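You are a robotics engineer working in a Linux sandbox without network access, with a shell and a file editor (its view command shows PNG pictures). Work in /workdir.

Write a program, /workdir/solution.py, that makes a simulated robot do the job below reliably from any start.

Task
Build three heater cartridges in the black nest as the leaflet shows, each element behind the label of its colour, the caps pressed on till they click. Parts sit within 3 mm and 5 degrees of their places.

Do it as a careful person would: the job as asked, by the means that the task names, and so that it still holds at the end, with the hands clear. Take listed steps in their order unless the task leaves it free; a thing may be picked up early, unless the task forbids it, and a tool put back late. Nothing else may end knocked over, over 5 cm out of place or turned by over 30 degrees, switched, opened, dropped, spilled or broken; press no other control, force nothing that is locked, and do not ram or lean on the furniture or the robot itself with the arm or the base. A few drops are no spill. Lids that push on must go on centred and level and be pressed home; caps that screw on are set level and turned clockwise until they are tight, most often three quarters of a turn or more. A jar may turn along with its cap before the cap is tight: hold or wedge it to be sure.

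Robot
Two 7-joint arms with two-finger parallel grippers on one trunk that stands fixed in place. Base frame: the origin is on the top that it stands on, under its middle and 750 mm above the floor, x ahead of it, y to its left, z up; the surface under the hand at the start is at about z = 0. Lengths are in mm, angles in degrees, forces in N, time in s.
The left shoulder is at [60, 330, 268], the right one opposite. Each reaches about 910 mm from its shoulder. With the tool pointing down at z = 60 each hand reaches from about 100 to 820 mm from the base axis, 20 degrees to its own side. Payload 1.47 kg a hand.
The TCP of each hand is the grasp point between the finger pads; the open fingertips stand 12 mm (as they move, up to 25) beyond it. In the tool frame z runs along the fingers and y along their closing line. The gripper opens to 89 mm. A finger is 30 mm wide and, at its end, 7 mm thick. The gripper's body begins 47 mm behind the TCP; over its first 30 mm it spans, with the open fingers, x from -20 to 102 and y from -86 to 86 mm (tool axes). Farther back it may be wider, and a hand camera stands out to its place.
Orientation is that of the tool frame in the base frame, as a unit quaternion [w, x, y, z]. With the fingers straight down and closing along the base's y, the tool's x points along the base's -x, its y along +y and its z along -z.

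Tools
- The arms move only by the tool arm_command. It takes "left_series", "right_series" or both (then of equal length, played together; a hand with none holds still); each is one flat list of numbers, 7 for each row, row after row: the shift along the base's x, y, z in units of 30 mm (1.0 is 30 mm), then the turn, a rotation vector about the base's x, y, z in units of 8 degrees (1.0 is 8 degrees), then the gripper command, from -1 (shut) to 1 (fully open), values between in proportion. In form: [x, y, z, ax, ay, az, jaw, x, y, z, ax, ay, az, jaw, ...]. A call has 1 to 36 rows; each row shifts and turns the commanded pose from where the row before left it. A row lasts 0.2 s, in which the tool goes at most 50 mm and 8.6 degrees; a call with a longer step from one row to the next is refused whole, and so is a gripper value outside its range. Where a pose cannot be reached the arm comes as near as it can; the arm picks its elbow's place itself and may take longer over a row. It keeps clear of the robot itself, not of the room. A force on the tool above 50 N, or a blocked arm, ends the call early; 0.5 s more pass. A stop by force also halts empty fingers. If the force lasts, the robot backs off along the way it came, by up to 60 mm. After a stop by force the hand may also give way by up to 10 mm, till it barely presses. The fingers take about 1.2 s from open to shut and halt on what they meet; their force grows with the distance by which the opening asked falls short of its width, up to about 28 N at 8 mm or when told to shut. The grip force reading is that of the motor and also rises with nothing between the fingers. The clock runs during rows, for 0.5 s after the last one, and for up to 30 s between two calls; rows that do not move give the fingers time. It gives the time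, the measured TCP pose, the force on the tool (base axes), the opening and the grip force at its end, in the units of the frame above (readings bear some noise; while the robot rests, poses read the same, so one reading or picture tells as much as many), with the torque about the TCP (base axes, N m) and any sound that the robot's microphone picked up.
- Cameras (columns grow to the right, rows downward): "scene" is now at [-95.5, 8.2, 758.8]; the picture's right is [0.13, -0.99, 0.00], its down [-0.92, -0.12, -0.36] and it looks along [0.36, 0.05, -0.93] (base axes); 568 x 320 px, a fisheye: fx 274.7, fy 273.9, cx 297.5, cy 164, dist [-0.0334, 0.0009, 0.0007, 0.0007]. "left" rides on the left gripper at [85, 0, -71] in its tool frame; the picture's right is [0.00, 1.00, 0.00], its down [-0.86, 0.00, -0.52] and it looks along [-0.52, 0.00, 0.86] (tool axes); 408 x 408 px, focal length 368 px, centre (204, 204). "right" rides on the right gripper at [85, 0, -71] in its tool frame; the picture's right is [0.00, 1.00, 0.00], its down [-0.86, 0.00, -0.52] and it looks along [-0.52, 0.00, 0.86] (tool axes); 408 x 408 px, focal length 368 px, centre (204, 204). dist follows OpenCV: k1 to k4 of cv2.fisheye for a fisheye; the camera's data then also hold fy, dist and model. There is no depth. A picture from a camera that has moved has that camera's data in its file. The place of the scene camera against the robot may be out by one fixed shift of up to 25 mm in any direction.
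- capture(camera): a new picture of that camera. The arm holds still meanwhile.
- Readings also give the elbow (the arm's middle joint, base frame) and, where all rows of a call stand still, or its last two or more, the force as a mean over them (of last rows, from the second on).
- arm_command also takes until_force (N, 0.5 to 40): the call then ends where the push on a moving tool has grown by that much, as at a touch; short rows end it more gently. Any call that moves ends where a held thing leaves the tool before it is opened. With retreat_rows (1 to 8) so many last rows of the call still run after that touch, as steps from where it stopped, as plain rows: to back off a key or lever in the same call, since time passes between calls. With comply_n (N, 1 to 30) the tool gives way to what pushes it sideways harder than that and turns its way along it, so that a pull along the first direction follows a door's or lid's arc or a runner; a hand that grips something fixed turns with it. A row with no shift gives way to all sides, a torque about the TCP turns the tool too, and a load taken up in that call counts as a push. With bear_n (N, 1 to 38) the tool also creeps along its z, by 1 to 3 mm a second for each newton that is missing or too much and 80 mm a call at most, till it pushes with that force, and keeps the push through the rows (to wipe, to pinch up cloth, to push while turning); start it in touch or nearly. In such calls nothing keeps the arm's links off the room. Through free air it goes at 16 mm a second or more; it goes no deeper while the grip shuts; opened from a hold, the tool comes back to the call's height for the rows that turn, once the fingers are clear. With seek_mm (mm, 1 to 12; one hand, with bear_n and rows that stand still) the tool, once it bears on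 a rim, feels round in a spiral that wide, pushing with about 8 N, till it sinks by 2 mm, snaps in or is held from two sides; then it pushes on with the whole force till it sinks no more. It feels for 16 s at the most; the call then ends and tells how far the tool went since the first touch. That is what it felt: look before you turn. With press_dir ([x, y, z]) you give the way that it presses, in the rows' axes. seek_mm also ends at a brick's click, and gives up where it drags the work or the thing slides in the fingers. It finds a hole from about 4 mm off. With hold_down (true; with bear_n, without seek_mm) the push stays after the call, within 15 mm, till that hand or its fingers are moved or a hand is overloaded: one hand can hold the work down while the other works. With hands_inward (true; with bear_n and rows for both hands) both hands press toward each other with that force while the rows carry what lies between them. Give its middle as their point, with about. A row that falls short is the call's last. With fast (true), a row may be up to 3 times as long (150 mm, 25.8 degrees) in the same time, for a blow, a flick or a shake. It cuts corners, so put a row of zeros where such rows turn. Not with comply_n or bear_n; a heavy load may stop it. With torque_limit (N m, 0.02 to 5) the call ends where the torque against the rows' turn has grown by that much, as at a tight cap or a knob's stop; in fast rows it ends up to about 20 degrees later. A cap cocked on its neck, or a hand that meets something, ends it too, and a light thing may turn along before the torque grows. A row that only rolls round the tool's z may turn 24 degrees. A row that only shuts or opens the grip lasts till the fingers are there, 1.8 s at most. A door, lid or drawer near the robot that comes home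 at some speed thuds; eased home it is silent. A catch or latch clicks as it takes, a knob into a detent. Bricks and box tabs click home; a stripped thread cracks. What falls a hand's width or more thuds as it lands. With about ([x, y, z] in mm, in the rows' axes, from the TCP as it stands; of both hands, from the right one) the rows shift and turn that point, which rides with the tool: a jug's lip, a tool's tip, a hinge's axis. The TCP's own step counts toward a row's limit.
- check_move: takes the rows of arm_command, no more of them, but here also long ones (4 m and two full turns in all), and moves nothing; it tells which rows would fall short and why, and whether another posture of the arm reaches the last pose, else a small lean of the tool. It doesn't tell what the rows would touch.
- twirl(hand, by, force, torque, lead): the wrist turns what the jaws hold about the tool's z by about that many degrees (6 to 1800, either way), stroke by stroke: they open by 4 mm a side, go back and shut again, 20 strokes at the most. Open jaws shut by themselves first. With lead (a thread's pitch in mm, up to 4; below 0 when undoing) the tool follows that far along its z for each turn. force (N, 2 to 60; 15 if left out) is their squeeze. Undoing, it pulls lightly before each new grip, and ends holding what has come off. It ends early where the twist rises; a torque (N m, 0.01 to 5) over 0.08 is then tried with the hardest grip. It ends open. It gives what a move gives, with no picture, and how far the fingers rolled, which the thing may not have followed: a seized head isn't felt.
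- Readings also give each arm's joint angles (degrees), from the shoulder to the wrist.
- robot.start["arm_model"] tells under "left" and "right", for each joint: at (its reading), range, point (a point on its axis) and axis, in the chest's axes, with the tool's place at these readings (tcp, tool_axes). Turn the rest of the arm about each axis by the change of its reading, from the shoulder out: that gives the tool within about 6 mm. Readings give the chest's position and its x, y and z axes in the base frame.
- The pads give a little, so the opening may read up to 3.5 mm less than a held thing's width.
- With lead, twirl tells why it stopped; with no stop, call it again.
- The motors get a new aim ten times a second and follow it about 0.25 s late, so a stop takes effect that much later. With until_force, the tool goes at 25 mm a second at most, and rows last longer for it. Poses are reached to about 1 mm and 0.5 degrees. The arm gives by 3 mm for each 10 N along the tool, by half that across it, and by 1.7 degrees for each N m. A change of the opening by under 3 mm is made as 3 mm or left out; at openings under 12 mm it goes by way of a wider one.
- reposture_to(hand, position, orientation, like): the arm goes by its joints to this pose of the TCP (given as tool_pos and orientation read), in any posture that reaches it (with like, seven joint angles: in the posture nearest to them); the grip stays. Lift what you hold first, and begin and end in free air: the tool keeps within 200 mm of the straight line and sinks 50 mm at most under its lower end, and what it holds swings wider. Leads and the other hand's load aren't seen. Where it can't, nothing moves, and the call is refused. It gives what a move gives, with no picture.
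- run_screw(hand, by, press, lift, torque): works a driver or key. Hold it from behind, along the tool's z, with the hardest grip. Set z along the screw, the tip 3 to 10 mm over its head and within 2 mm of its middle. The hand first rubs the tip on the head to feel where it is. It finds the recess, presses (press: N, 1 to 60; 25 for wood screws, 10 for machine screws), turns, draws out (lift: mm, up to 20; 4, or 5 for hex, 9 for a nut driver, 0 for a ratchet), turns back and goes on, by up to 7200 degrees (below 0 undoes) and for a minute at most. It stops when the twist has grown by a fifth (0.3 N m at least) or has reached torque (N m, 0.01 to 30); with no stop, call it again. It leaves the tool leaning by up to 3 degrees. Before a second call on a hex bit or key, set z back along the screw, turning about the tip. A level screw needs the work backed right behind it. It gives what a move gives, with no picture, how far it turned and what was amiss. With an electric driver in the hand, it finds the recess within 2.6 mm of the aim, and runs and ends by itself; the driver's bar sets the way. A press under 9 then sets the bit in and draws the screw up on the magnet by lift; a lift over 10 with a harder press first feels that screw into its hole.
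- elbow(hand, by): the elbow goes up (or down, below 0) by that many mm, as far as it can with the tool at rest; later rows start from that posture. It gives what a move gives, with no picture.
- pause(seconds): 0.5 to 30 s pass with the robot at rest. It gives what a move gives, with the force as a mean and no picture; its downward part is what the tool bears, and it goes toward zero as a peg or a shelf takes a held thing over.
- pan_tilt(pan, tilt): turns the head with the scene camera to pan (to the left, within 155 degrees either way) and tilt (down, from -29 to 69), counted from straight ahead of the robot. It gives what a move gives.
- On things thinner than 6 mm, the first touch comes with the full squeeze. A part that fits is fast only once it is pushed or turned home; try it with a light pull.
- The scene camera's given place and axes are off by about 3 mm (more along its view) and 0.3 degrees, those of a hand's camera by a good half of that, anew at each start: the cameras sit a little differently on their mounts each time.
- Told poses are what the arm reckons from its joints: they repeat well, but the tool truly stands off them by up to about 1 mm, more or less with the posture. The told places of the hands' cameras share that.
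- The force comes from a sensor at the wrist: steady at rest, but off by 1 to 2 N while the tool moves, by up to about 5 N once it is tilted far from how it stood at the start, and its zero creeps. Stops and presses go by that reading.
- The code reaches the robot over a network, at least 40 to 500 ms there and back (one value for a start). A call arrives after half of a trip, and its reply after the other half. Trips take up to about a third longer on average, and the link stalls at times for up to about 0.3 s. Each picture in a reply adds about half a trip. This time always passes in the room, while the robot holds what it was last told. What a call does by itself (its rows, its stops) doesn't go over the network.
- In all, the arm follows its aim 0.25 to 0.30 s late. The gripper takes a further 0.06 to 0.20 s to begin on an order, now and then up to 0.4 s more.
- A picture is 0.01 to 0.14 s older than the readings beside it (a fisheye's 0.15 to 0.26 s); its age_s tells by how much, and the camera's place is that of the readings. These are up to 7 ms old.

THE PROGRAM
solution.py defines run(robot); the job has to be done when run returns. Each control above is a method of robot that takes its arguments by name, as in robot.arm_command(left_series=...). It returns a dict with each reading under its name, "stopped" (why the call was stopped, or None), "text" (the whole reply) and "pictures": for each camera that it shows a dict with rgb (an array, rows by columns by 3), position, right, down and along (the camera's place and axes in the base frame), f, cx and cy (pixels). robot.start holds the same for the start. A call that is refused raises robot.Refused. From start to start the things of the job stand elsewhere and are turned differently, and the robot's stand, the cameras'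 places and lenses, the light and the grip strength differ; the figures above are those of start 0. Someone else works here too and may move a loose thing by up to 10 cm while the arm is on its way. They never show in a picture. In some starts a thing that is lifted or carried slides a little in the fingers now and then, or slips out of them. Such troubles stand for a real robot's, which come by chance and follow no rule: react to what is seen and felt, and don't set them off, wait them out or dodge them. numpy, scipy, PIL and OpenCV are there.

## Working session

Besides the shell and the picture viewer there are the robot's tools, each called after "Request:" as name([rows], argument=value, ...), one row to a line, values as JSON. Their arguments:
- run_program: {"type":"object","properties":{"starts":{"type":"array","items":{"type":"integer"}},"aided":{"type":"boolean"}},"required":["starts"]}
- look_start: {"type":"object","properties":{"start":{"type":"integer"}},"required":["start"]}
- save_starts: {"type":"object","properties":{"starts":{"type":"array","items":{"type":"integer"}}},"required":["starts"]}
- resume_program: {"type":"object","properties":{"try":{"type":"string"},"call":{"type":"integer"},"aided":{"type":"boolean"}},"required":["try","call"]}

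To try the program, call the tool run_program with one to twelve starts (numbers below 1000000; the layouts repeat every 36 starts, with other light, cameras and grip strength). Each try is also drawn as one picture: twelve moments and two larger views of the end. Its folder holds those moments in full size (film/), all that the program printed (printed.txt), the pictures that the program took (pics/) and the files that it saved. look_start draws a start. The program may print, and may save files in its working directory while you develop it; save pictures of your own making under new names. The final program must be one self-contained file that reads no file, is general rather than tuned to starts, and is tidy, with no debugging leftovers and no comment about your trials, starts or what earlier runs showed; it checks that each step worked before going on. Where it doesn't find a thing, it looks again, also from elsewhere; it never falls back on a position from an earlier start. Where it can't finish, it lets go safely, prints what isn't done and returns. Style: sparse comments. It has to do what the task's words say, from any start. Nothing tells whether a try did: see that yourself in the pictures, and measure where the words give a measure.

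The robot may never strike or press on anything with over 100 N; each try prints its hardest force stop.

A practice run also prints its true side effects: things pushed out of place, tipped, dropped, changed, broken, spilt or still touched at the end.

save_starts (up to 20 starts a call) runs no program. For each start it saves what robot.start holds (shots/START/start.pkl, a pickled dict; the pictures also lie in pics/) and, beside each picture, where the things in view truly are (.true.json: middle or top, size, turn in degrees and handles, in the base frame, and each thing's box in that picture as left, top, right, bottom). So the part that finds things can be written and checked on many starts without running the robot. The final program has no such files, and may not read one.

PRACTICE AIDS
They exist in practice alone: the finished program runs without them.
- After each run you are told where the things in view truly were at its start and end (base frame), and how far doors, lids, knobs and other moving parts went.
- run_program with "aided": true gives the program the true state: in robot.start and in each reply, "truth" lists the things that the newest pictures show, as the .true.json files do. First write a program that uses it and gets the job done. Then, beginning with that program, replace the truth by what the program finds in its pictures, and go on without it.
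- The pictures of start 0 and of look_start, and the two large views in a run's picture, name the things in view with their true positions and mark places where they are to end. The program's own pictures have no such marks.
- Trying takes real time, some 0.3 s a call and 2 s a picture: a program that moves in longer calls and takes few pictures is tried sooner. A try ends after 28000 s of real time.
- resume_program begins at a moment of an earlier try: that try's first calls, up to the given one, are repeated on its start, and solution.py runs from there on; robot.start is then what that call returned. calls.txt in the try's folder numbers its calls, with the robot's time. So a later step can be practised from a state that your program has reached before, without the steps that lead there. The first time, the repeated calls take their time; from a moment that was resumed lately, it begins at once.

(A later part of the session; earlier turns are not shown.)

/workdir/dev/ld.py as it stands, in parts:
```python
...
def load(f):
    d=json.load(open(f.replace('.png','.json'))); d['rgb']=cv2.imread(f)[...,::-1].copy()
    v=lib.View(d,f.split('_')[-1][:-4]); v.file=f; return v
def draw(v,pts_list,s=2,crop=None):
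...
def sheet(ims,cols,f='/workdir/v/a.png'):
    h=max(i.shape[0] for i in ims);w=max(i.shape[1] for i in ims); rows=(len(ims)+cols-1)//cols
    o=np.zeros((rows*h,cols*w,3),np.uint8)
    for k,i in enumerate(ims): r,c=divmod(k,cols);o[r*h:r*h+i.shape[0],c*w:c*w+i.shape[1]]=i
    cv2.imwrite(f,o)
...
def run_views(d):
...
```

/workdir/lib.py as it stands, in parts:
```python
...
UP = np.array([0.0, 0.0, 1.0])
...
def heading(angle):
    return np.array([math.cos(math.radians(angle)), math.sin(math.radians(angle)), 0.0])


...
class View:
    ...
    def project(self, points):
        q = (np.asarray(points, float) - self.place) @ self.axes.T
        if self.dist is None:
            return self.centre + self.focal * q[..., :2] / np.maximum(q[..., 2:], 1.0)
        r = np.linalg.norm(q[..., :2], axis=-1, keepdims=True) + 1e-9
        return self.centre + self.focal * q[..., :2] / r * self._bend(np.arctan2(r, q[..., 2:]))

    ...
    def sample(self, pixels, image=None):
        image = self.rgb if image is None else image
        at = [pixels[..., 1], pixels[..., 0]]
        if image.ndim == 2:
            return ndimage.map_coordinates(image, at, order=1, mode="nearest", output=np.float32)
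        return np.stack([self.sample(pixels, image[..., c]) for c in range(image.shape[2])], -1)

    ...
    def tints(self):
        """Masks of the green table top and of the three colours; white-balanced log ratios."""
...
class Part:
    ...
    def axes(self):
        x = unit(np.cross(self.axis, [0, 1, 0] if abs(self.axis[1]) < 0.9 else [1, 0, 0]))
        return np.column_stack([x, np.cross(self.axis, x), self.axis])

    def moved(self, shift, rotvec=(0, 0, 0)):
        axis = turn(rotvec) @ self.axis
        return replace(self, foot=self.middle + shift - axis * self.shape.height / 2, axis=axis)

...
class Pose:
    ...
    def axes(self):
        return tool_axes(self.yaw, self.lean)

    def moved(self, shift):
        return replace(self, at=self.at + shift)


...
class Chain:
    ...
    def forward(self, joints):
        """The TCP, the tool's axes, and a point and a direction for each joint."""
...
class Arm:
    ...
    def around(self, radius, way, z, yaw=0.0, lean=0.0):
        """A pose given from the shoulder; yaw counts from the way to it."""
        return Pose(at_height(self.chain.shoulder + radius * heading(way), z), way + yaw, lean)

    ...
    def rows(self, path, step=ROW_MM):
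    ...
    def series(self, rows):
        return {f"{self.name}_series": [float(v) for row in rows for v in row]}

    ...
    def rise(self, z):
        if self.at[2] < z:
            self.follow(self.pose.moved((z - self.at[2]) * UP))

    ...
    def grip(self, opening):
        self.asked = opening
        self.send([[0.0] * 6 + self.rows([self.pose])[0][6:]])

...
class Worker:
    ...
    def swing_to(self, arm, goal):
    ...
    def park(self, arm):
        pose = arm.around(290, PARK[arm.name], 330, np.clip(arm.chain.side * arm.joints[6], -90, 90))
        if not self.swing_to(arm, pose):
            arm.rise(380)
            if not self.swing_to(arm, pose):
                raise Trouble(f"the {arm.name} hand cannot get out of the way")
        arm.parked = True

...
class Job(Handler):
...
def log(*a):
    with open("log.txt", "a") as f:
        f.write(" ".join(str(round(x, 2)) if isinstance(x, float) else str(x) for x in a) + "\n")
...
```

```bash
cd /workdir && grep -n "^wall" runs/014_start*/log.txt; awk '/pick seal upright \[  66.19 -149.51/{f=1} f{print; n++} n>32{exit}' runs/014_start12/log.txt | sed -e 's/  */ /g' -e 's/hardest press of base, trunk or arm so far/HP/' -e 's/Pose(at=array//g' | cut -c1-200; echo; awk '/pick cap upright \[ 232.81/{f=1} f{print; n++} n>14{exit}' runs/014_start12/log.txt | sed -e 's/  */ /g' -e 's/hardest press of base, trunk or arm so far/HP/' -e 's/Pose(at=array//g' | cut -c1-230; grep -B4 -A6 "the held" runs/014_start*/log.txt | sed -e 's/  */ /g' | cut -c20-330
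```

```text
runs/014_start12/log.txt:36:wall -545.0
runs/014_start28/log.txt:36:wall -640.0
runs/014_start33/log.txt:34:wall -545.0
pick seal upright [ 66.19 -149.51 0. ] right 58.04 12 cost 51.74 back 45
swing [ 94. -33. -0. 122. -0. 91. 35.] [ 3. -0. -2. 0. -1. -0. 1.]
right at [ 41.4 -31. 380.5] err [-0.12 -0.33 0.5 ] F [-0.5, 0.0, -0.3] w 16.4 0.1 t 487.0 
refused ([ 50.41, -174.79, 122.9 ]), yaw=58.03793311960504, lean=12) [ 23.81 -92.12 56.29 168.33 51.97 109.42 -25.7 ] it found no way there; nothing moved
swing [ 62. -33. -0. 122. -0. 91. 0.] [-2. -0. 1. 0. 1. 0. -1.]
right at [199.5 -64.5 379.9] err [-0.13 0.07 -0.1 ] F [-0.1, -0.5, -0.5] w 16.4 0.0 t 488.7 
refused ([ 50.41, -174.79, 122.9 ]), yaw=58.03793311960504, lean=12) [ 23.81 -92.12 56.29 168.33 51.97 109.42 -25.7 ] it found no way there; nothing moved
swing [ 62. -33. -0. 122. -0. 91. 0.] [-2. -0. 1. 0. 1. -0. -1.]
right at [199.5 -64.6 379.9] err [-0.13 -0.03 -0.1 ] F [-0.3, -0.1, -0.5] w 16.4 0.1 t 489.6 
swing [ 94. -33. -0. 122. -0. 91. 35.] [ 3. 0. -2. -0. -1. 0. 2.]
right at [ 41. -30.2 379.8] err [-0.52 0.47 -0.2 ] F [-0.6, -0.3, -0.3] w 16.4 0.0 t 491.1 
refused ([ 50.41, -174.79, 122.9 ]), yaw=58.03793311960504, lean=12) [ 23.81 -92.12 56.29 168.33 51.97 109.42 -25.7 ] it found no way there; nothing moved
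no route ([ 41.52, -30.67, 380. ]), yaw=58.03793311960504, lean=0.0) ([ 50.41, -174.79, 122.9 ]), yaw=58.03793311960504, lean=12)
pick seal upright [ 66.19 -149.51 0. ] right 28.04 15 cost 55.39 back 45
swing [ 33. -71. 46. 170. 47. 92. 12.] [ 45. 27. -34. -35. -35. -0. 18.]
right at [ 6.7 -89.1 325.8] err [-38.53 71.57 204.06] F [-0.8, 0.0, -0.4] w 16.4 0.0 t 492.8 the right upper arm leant on something, up to 62 N | stops so far: 1 | stopped (right hand): the arm was bl
swing [ 35. -69. 46. 155. 42. 87. 25.] [ 43. 27. -33. -20. -29. 4. 5.]
right at [ 4.6 -77.7 321.9] err [-33.69 3.34 121.9 ] F [-0.6, -0.1, -0.1] w 16.4 0.0 t 494.6 the right upper arm leant on something, up to 34 N | stops so far: 2 | stopped (right hand): the arm was bl
swing [ 35. -64. 34. 135. 31. 102. 4.] [ 32. 17. -15. -0. -13. -8. 19.]
right at [ 6.7 -85. 332.7] err [-9.89 -1.1 6.9 ] F [-0.6, -0.4, -0.3] w 16.4 0.0 t 495.8 the right forearm leant on something, up to 64 N | HP: 56 N | stops so far: 3 | stopped (right hand): the arm w
swing [ 95. -33. -0. 122. -0. 91. 67.] [-3. -0. 2. 0. 1. -0. -1.]
right at [ 33.9 -31.6 379.9] err [-0.05 -0.37 -0.1 ] F [-0.4, -0.4, -0.2] w 16.4 0.0 t 497.5 HP: 56 N | stops so far: 3
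swing [ 33. -71. 46. 170. 47. 92. 12.] [ 39. 25. -29. -32. -31. -0. 35.]
right at [ -0.8 -93.7 310.7] err [-46.03 66.97 188.96] F [-0.4, -0.1, -0.5] w 16.4 0.0 t 498.9 the right upper arm leant on something, up to 41 N | HP: 56 N | stops so far: 4 | stopped (right hand): t
swing [100. -33. -0. 122. -0. 91. 45.] [-0. 0. 0. -0. 0. 0. 0.]
right at [ 7.5 -34.2 380.5] err [-0.41 0.46 0.5 ] F [-0.3, -0.3, -0.2] w 16.4 0.1 t 500.3 the right upper arm leant on something, up to 13 N | HP: 56 N | stops so far: 4
swing [ 33. -71. 46. 170. 47. 92. 12.] [ 46. 30. -32. -35. -33. -2. 23.]
right at [-11.3 -79.5 317. ] err [-56.53 81.17 195.26] F [-0.7, -0.1, -0.2] w 16.4 0.1 t 502.6 the right upper arm leant on something, up to 91 N | HP: 85 N | stops so far: 5 | stopped (right hand): t
swing [100. -33. -0. 122. -0. 91. 45.] [ 0. 0. 0. -0. 0. 0. -0.]
right at [ 8.2 -34.9 379.8] err [ 0.29 -0.24 -0.2 ] F [-0.5, -0.2, -0.6] w 16.4 0.0 t 503.8 HP: 85 N | stops so far: 5
swing [ 95. -33. -0. 122. -0. 91. 67.] [-4. -0. 3. -0. 2. 0. -2.]
right at [ 34.2 -31.5 380. ] err [ 0.25 -0.27 0. ] F [-0.5, -0.4, -0.3] w 16.4 0.0 t 505.0 HP: 85 N | stops so far: 5
swing [ 33. -71. 46. 170. 47. 92. 12.] [ 39. 27. -28. -33. -31. -2. 36.]

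pick cap upright [ 232.81 -162.55 0. ] right 44.11 0 cost 23.07 back 45
swing [ 34. -58. 12. 176. 11. 62. -9.] [-1. 4. 2. -4. 2. -0. 5.]
right at [ 206. -174.8 139.8] err [ 5.5 19.08 14.8 ] F [-0.6, -0.1, -0.6] w 17.2 0.1 t 567.2 the right forearm leant on something, up to 47 N | HP: 85 N | stops so far: 7 | stopped (right hand): the arm was blocked; the commanded 
swing [ 44. -45. -0. 159. -0. 67. -0.] [-6. -4. 7. 6. 6. -2. -2.]
right at [ 223.5 -162.2 175.3] err [-15.99 -6.12 -24.7 ] F [-1.0, -0.1, -0.4] w 17.2 0.0 t 568.3 the right forearm leant on something, up to 44 N | HP: 85 N | stops so far: 8 | stopped (right hand): the arm was blocked; the comman
swing [ 47. -45. -0. 159. -0. 67. 7.] [-12. -4. 10. 5. 8. -2. -11.]
right at [ 225.2 -162.6 177.5] err [ -6.04 -14.65 -22.5 ] F [-1.3, -0.5, -0.4] w 17.2 0.0 t 570.0 the right forearm leant on something, up to 48 N | HP: 85 N | stops so far: 9 | stopped (right hand): the arm was blocked (forearm o
swing [ 47. -45. -0. 159. -0. 67. 7.] [-10. -2. 8. 2. 6. -1. -7.]
right at [ 233. -158.9 190.6] err [ 1.76 -10.95 -9.4 ] F [-0.5, -0.1, -0.4] w 17.2 0.1 t 572.5 the right forearm leant on something, up to 122 N | HP: 110 N | stops so far: 10 | stopped (right hand): the arm was blocked (forearm o
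swing [ 44. -33. -0. 122. -0. 91. -0.] [-1. -0. 1. 0. 1. -0. -1.]
right at [ 275.4 -121.3 380.5] err [ 0.01 -0.03 0.5 ] F [-0.7, 0.4, -0.5] w 17.2 0.0 t 574.1 HP: 110 N | stops so far: 10
swing [ 34. -58. 12. 176. 11. 62. -9.] [-2. 3. 2. -7. 1. 4. -1.]
right at [ 205.1 -177.3 153.8] err [ 4.6 16.58 28.8 ] F [-0.7, -0.4, -0.2] w 17.2 0.2 t 576.8 the right forearm leant on something, up to 53 N | HP: 110 N | stops so far: 11 | stopped (right hand): the arm was blocked; the command
swing [ 45. -33. -0. 122. -0. 91. 5.] [-2. 0. 1. -0. 1. 0. -1.]
right at [ 272.9 -118.8 380.8] err [-0.34 0.28 0.8 ] F [-0.8, -0.4, -0.4] w 17.2 0.1 t 578.5 HP: 110 N | stops so far: 11
g.txt-right at [297.4 183.6 92.8] err [ 0.6 1. -0.9] F [-4.8, -9.2, 24.5] w 18.0 1.6 t 740.4 hardest press of base, trunk or arm so far: 110 N | stops so far: 20
g.txt-PRESS 25.0 67.6 [-4.8, -9.2, 24.5] False
g.txt-right at [297.1 184.7 91.6] err [-0.3 1.1 -1.2] F [-7.7, -15.6, 38.5] w 16.8 3.1 t 742.7 heard: snap | hardest press of base, trunk or arm so far: 110 N | stops so far: 20
g.txt-PRESS 38.0 66.4 [-7.7, -15.6, 38.5] True
g.txt:right at [296.2 182. 100.5] err [ -0.9 -2.7 -24.5] F [-0.6, 0.3, -0.8] w 15.2 0.0 t 743.7 hardest press of base, trunk or arm so far: 110 N | stops so far: 20 | stopped in row 2 (right hand): the held thing left the tool; the commanded pose is now the measured one
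g.txt-BUILT cap 2
g.txt-right at [295.8 182.2 125.2] err [-0.4 0.2 0.2] F [-0.5, 0.3, -0.4] w 15.2 0.0 t 744.7 hardest press of base, trunk or arm so far: 110 N | stops so far: 20
g.txt-swing [ -8. -37. -0. 133. -0. 84. 1.] [ 0. -0. -0. 0. -0. -0. 0.]
g.txt-right at [ 347. -370.7 329.6] err [-0.18 -0.24 -0.4 ] F [-0.7, -0.1, -0.4] w 15.2 0.0 t 747.1 hardest press of base, trunk or arm so far: 110 N | stops so far: 20
g.txt-real 2268.32
```

```bash
cd /workdir/dev && cat > w1.py <<'E'
from ld import *
import pickle
class R: pass
r=R(); r.start=pickle.load(open(f'/workdir/shots/12/start.pkl','rb'))
j=lib.Job(r); a=j.arms[1]; c=a.chain
for q in [[78,-44,12,135,12,92,30],[78,-42,13,135,13,91,30],[67,-47,19,135,18,94,23],[72,-46,17,138,16,92,47],[33,-54,14,172,13,62,-4],[38,-49,7,165,6,65,-2],[35,-49,10,164,8,65,-4],[37,-47,8,161,6,66,0],[94,-33,0,122,0,91,35],[62,-33,0,122,0,91,0],[46,-25,0,137,0,67,0]]:
    at,ax,P,S=c.forward(np.array(q,float))
    e=P[3]; w=P[4]; corner=w+S[4]*((e-w)@S[4])
    print(q,'elbow',e.round(),'axis',S[3].round(2),'j3pt',P[2].round(),'corner',corner.round(),'wrist',w.round())
V=run_views('/workdir/runs/014_start12')
ims=[]
ys=np.array([[x,y,0] for x in range(0,700,8) for y in (-500,-545)],float)
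for v in V[5:10]:
    ims.append(draw(v,[ys[0::2],ys[1::2]],1))
sc=load('/workdir/runs/014_start12/pics/000_scene.png'); ims.append(draw(sc,[ys[0::2],ys[1::2]],1)[:,160:])
sheet(ims,3)
E
python3 w1.py
```

```text
[78, -44, 12, 135, 12, 92, 30] elbow [  15. -491.  514.] axis [-0.99  0.06 -0.14] j3pt [  18. -529.  479.] corner [   4. -488.  591.] wrist [  25. -146.  581.]
[78, -42, 13, 135, 13, 91, 30] elbow [  16. -482.  520.] axis [-0.99  0.04 -0.15] j3pt [  19. -522.  486.] corner [   4. -477.  596.] wrist [  21. -135.  574.]
[67, -47, 19, 135, 18, 94, 23] elbow [ -26. -490.  504.] axis [-0.96  0.17 -0.24] j3pt [ -24. -527.  468.] corner [ -45. -487.  579.] wrist [  13. -149.  582.]
[72, -46, 17, 138, 16, 92, 47] elbow [  -9. -493.  508.] axis [-0.97  0.1  -0.21] j3pt [  -5. -531.  471.] corner [ -25. -487.  583.] wrist [  15. -147.  564.]
[33, -54, 14, 172, 13, 62, -4] elbow [-121. -432.  481.] axis [-0.65  0.74 -0.2 ] j3pt [-139. -459.  440.] corner [-101. -398.  548.] wrist [ 145. -224.  386.]
[38, -49, 7, 165, 6, 65, -2] elbow [ -91. -440.  500.] axis [-0.67  0.73 -0.09] j3pt [-114. -466.  460.] corner [ -70. -412.  569.] wrist [ 165. -215.  418.]
[35, -49, 10, 164, 8, 65, -4] elbow [ -99. -430.  499.] axis [-0.66  0.74 -0.13] j3pt [-121. -457.  460.] corner [ -80. -401.  569.] wrist [ 164. -210.  423.]
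[37, -47, 8, 161, 6, 66, 0] elbow [ -87. -432.  506.] axis [-0.67  0.73 -0.1 ] j3pt [-111. -459.  468.] corner [ -69. -405.  576.] wrist [ 171. -205.  436.]
[94, -33, 0, 122, 0, 91, 35] elbow [  68. -445.  542.] axis [-1.   -0.07  0.  ] j3pt [  71. -489.  514.] corner [  68. -447.  620.] wrist [  44. -105.  626.]
[62, -33, 0, 122, 0, 91, 0] elbow [   6. -432.  542.] axis [-0.88  0.47  0.  ] j3pt [ -15. -471.  514.] corner [   5. -433.  620.] wrist [ 166. -131.  626.]
[46, -25, 0, 137, 0, 67, 0] elbow [   7. -385.  556.] axis [-0.72  0.69  0.  ] j3pt [ -26. -419.  533.] corner [  27. -364.  628.] wrist [ 248. -136.  499.]
```

View /workdir/v/a.png

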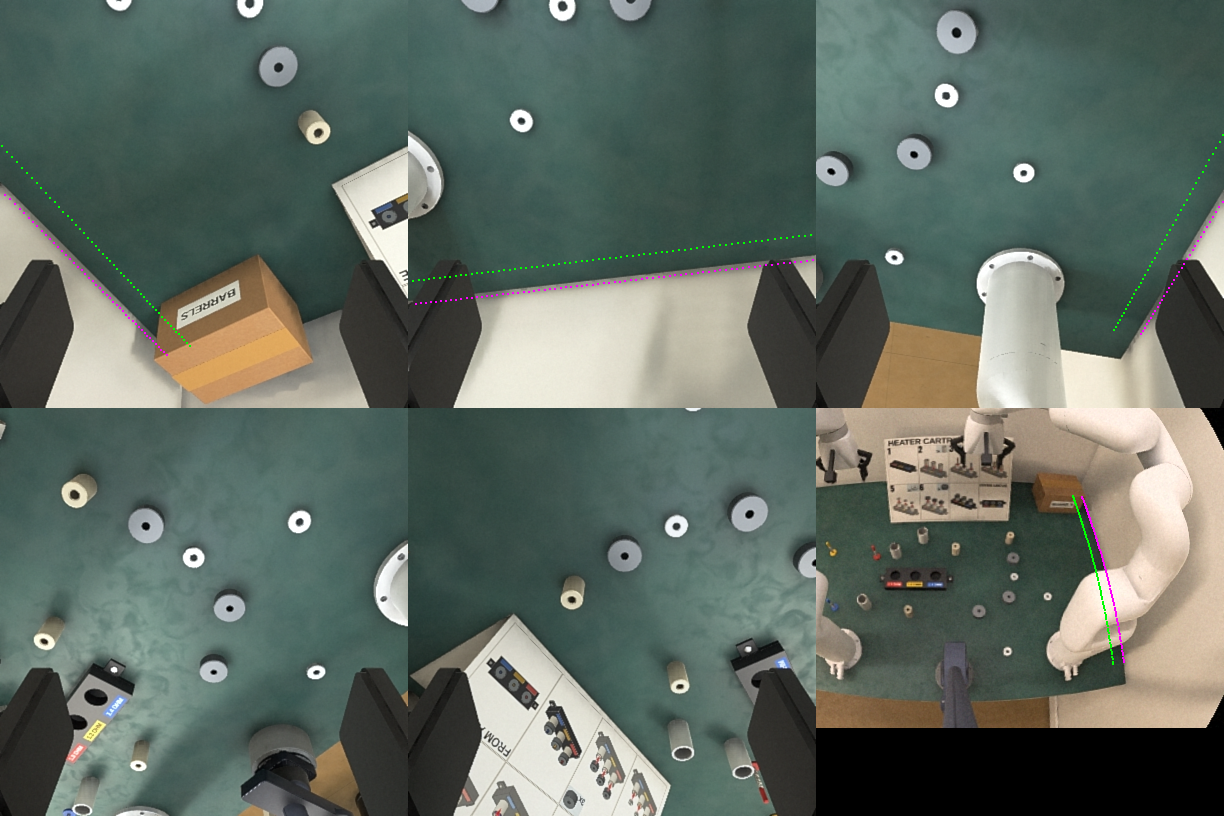

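```bash
cd /workdir/dev && cat > w2.py <<'E'
from ld import *
ims=[]
for s in range(36):
    v=load(f'/workdir/shots/{s}/pics/000_scene.png'); t=v.tints['table'].astype(np.float32)
    out=[]
    for x in (-20,150,300,450):
        ys=np.arange(-300,-1000,-3.); P=np.array([[x,y,0] for y in ys]); g=v.sample(v.project(P),t)>.5
        out.append(int(ys[g].min()) if g.any() else None)
    print(s,out,end='; ')
    if s in (0,1,3,12,17,18,22,28,33): ims.append(draw(v,[],1))
sheet(ims,3)
E
python3 w2.py
```

```text
0 [-429, -669, -756, -759]; 1 [-690, -381, -354, -591]; 2 [-390, -417, -546, -546]; 3 [-378, -603, -699, -702]; 4 [-396, -627, -651, -651]; 5 [-369, -603, -642, -645]; 6 [-444, -399, -600, -603]; 7 [None, -369, -639, -645]; 8 [-402, -372, -642, -645]; 9 [None, -420, -546, -546]; 10 [-399, -363, -627, -630]; 11 [-450, -672, -708, -705]; 12 [-540, -324, -432, -540]; 13 [-399, -369, -630, -633]; 14 [-399, -375, -636, -636]; 15 [-603, -348, -603, -606]; 16 [-558, -390, -558, -558]; 17 [-432, -384, -594, -702]; 18 [-753, -384, -414, -750]; 19 [-318, -408, -642, -645]; 20 [-312, -396, -648, -651]; 21 [-606, -396, -561, -606]; 22 [-735, -354, -357, -615]; 23 [-402, -411, -654, -657]; 24 [-435, -654, -702, -699]; 25 [-438, -405, -699, -696]; 26 [-420, -612, -726, -726]; 27 [-609, -399, -606, -609]; 28 [-630, -372, -399, -624]; 29 [-399, -402, -588, -591]; 30 [None, -645, -705, -705]; 31 [-534, -396, -552, -549]; 32 [-552, -378, -555, -555]; 33 [-516, -366, -546, -546]; 34 [-423, -354, -633, -636]; 35 [-381, -396, -582, -585]; 
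```

View /workdir/v/a.png

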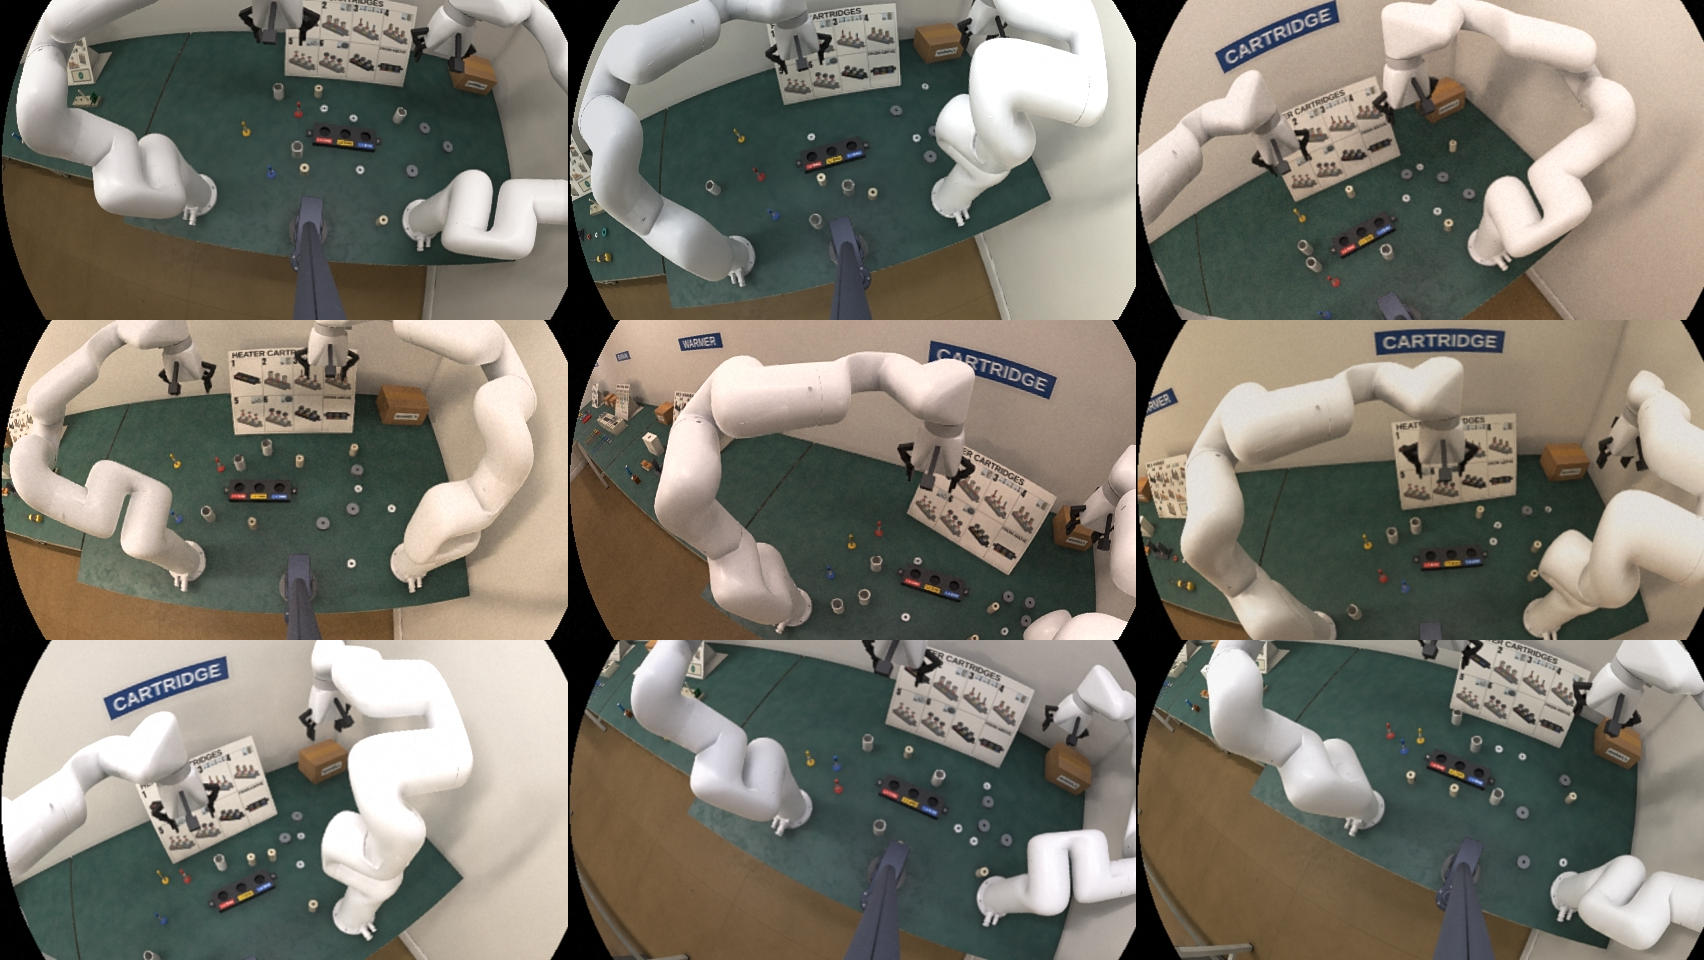

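```bash
cd /workdir && cat > dev/e6.py <<'E'
def run(robot):
    import re
    job = Job(robot)
    for arm in job.arms: arm.rise(380)
    job.park(job.arms[0])
    arm = job.arms[1]
    def pose(r, z, lean, way=20, turned=0):
        tips = arm.around(r, way, z).at
        yaw = way + turned
        return Pose(tips + 24 * (math.sin(math.radians(lean)) * heading(yaw) + math.cos(math.radians(lean)) * UP), yaw, lean)
    job.swing_to(arm, pose(170, 120, 30))
    def probe(p, opening):
        arm.asked = opening
        text = robot.check_move(**arm.series(arm.rows([p.moved(-60 * p.axes[:, 2]), p], 15.0)))["text"]
        if "fall short" not in text: return "ok"
        m = re.findall(r"row \d+: ([^;]*); short by ([\d.]+)", text)
        return (m[-1][0][-12:] + m[-1][1]) if m else text[:80]
    for real in (43, 26):
        arm.grip(real)
        for lean in (24, 30, 38, 46):
            for z in (9, 30):
                log("open", real, "lean", lean, "z", z, [(r, probe(pose(r, z, lean), real)) for r in (70, 78, 84, 90, 96, 104)])
    arm.grip(43)
    for way in (-40, 0, 60):
        log("way", way, [(r, probe(pose(r, 9, 32, way), 43)) for r in (78, 84, 90, 96, 104)])
    for lean in (0, 10, 18):
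        log("lean", lean, [(r, probe(pose(r, 4, lean), 43)) for r in (110, 130, 150, 170, 190, 210, 220)])
    p = pose(120, 4, 0)
    log(robot.check_move(**arm.series(arm.rows([p.moved(60 * UP), p], 15.0)))["text"][-400:])
E
cat lib.py dev/e6.py > solution.py
```

```text
(no output)
```

Request:
run_program(starts=[0], aided=true)

```text
start 0: the program ran to its end; ended at 25 s after 140 calls; force stops 0; side effects: none; picture: runs/015_start0/film.png
truly, at the start (base frame, mm): cartridge barrel middle [225.0, 56.0, 26.0], turned -167.0 degrees; red heater element middle [360.0, 68.0, 33.0], turned -92.0 degrees; wick tube middle [170.0, 29.0, 20.0], turned 40.0 degrees; silicone seal middle [195.0, -132.0, 4.0], turned 59.0 degrees; cartridge barrel middle [424.0, 140.0, 26.0], turned 142.0 degrees; yellow heater element middle [277.0, 219.0, 33.0], turned -115.0 degrees; wick tube middle [445.0, 14.0, 20.0], turned -176.0 degrees; silicone seal middle [390.0, -11.0, 4.0], turned 133.0 degrees; cartridge barrel middle [389.0, -255.0, 26.0], turned -82.0 degrees; blue heater element middle [152.0, 121.0, 33.0], turned 10.0 degrees; wick tube middle [47.0, -199.0, 20.0], turned 178.0 degrees; silicone seal middle [367.0, -106.0, 4.0], turned -11.0 degrees; end cap middle [208.0, -295.0, 8.0], turned -76.0 degrees; end cap middle [310.0, -435.0, 8.0], turned -69.0 degrees; end cap middle [366.0, -351.0, 8.0], turned -162.0 degrees; leaflet middle [618.0, -71.0, 133.0], turned -87.0 degrees
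truly, at the end (base frame, mm): cartridge barrel middle [225.0, 56.0, 26.0], turned -167.0 degrees; red heater element middle [360.0, 68.0, 33.0], turned -92.0 degrees; wick tube middle [170.0, 29.0, 20.0], turned 40.0 degrees; silicone seal middle [195.0, -132.0, 4.0], turned 59.0 degrees; cartridge barrel middle [424.0, 140.0, 26.0], turned 142.0 degrees; yellow heater element middle [277.0, 219.0, 33.0], turned -115.0 degrees; wick tube middle [445.0, 14.0, 20.0], turned -176.0 degrees; silicone seal middle [390.0, -11.0, 4.0], turned 133.0 degrees; cartridge barrel middle [389.0, -255.0, 26.0], turned -82.0 degrees; blue heater element middle [152.0, 121.0, 33.0], turned 10.0 degrees; wick tube middle [47.0, -199.0, 20.0], turned 178.0 degrees; end cap middle [208.0, -295.0, 8.0], turned -76.0 degrees; end cap middle [310.0, -435.0, 8.0], turned -69.0 degrees; leaflet middle [618.0, -71.0, 133.0], turned -87.0 degrees
```

```bash
cd /workdir && grep -v "^left at\|^right at\|^swing" runs/015_start0/log.txt | sed -e "s/'//g" -e 's/robots body/B/g' -e 's/robot.s body/B/g' -e 's/"//g' | cut -c1-420
```

```text
open 43 lean 24 z 9 [(70, B14.0), (78, B13.0), (84, B13.0), (90, ok), (96, ok), (104, ok)]
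open 43 lean 24 z 30 [(70, B14.0), (78, B13.0), (84, B14.0), (90, B14.0), (96, ok), (104, ok)]
open 43 lean 30 z 9 [(70, B5.0), (78, B4.0), (84, B7.0), (90, ok), (96, ok), (104, ok)]
open 43 lean 30 z 30 [(70, B6.0), (78, B4.0), (84, B7.0), (90, B9.0), (96, ok), (104, ok)]
open 43 lean 38 z 9 [(70, B3.0), (78, B12.0), (84, ok), (90, ok), (96, ok), (104, ok)]
open 43 lean 38 z 30 [(70, B3.0), (78, B12.0), (84, B5.0), (90, B6.0), (96, ok), (104, ok)]
open 43 lean 46 z 9 [(70, B7.0), (78, B7.0), (84, ok), (90, ok), (96, ok), (104, ok)]
open 43 lean 46 z 30 [(70, B7.0), (78, B7.0), (84, B12.0), (90, B3.0), (96, ok), (104, ok)]
open 26 lean 24 z 9 [(70, B4.0), (78, B15.0), (84, B4.0), (90, ok), (96, ok), (104, ok)]
open 26 lean 24 z 30 [(70, B15.0), (78, B15.0), (84, B4.0), (90, B5.0), (96, B4.0), (104, ok)]
open 26 lean 30 z 9 [(70, B9.0), (78, B8.0), (84, B11.0), (90, ok), (96, ok), (104, ok)]
open 26 lean 30 z 30 [(70, B9.0), (78, B8.0), (84, B11.0), (90, B14.0), (96, ok), (104, ok)]
open 26 lean 38 z 9 [(70, B6.0), (78, B6.0), (84, ok), (90, ok), (96, ok), (104, ok)]
open 26 lean 38 z 30 [(70, B6.0), (78, B6.0), (84, B8.0), (90, B11.0), (96, ok), (104, ok)]
open 26 lean 46 z 9 [(70, B10.0), (78, B12.0), (84, ok), (90, ok), (96, ok), (104, ok)]
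open 26 lean 46 z 30 [(70, B10.0), (78, B12.0), (84, B3.0), (90, B6.0), (96, ok), (104, ok)]
way -40 [(78, B12.0), (84, ok), (90, ok), (96, ok), (104, ok)]
way 0 [(78, B6.0), (84, B8.0), (90, ok), (96, ok), (104, ok)]
way 60 [(78, B9.0), (84, ok), (90, ok), (96, ok), (104, ok)]
lean 0 [(110, he shoulder)14.0), (130, he shoulder)7.0), (150, he shoulder)12.0), (170, he shoulder)16.0), (190, ok), (210, ok), (220, ok)]
lean 10 [(110, he shoulder)8.0), (130, ok), (150, ok), (170, ok), (190, ok), (210, ok), (220, ok)]
lean 18 [(110, ok), (130, ok), (150, ok), (170, ok), (190, ok), (210, ok), (220, ok)]
right hand would fall short: row 6, 7, 8, 9, 10 (row 6: joint 2, 4 at its end (1 is at the shoulder); short by 10.0 mm and 3.0 degrees; no clear posture reaches the last pose from here; it does with the tool turned by [-14.0, 6.0, 0.0] degrees about the base axes)
```

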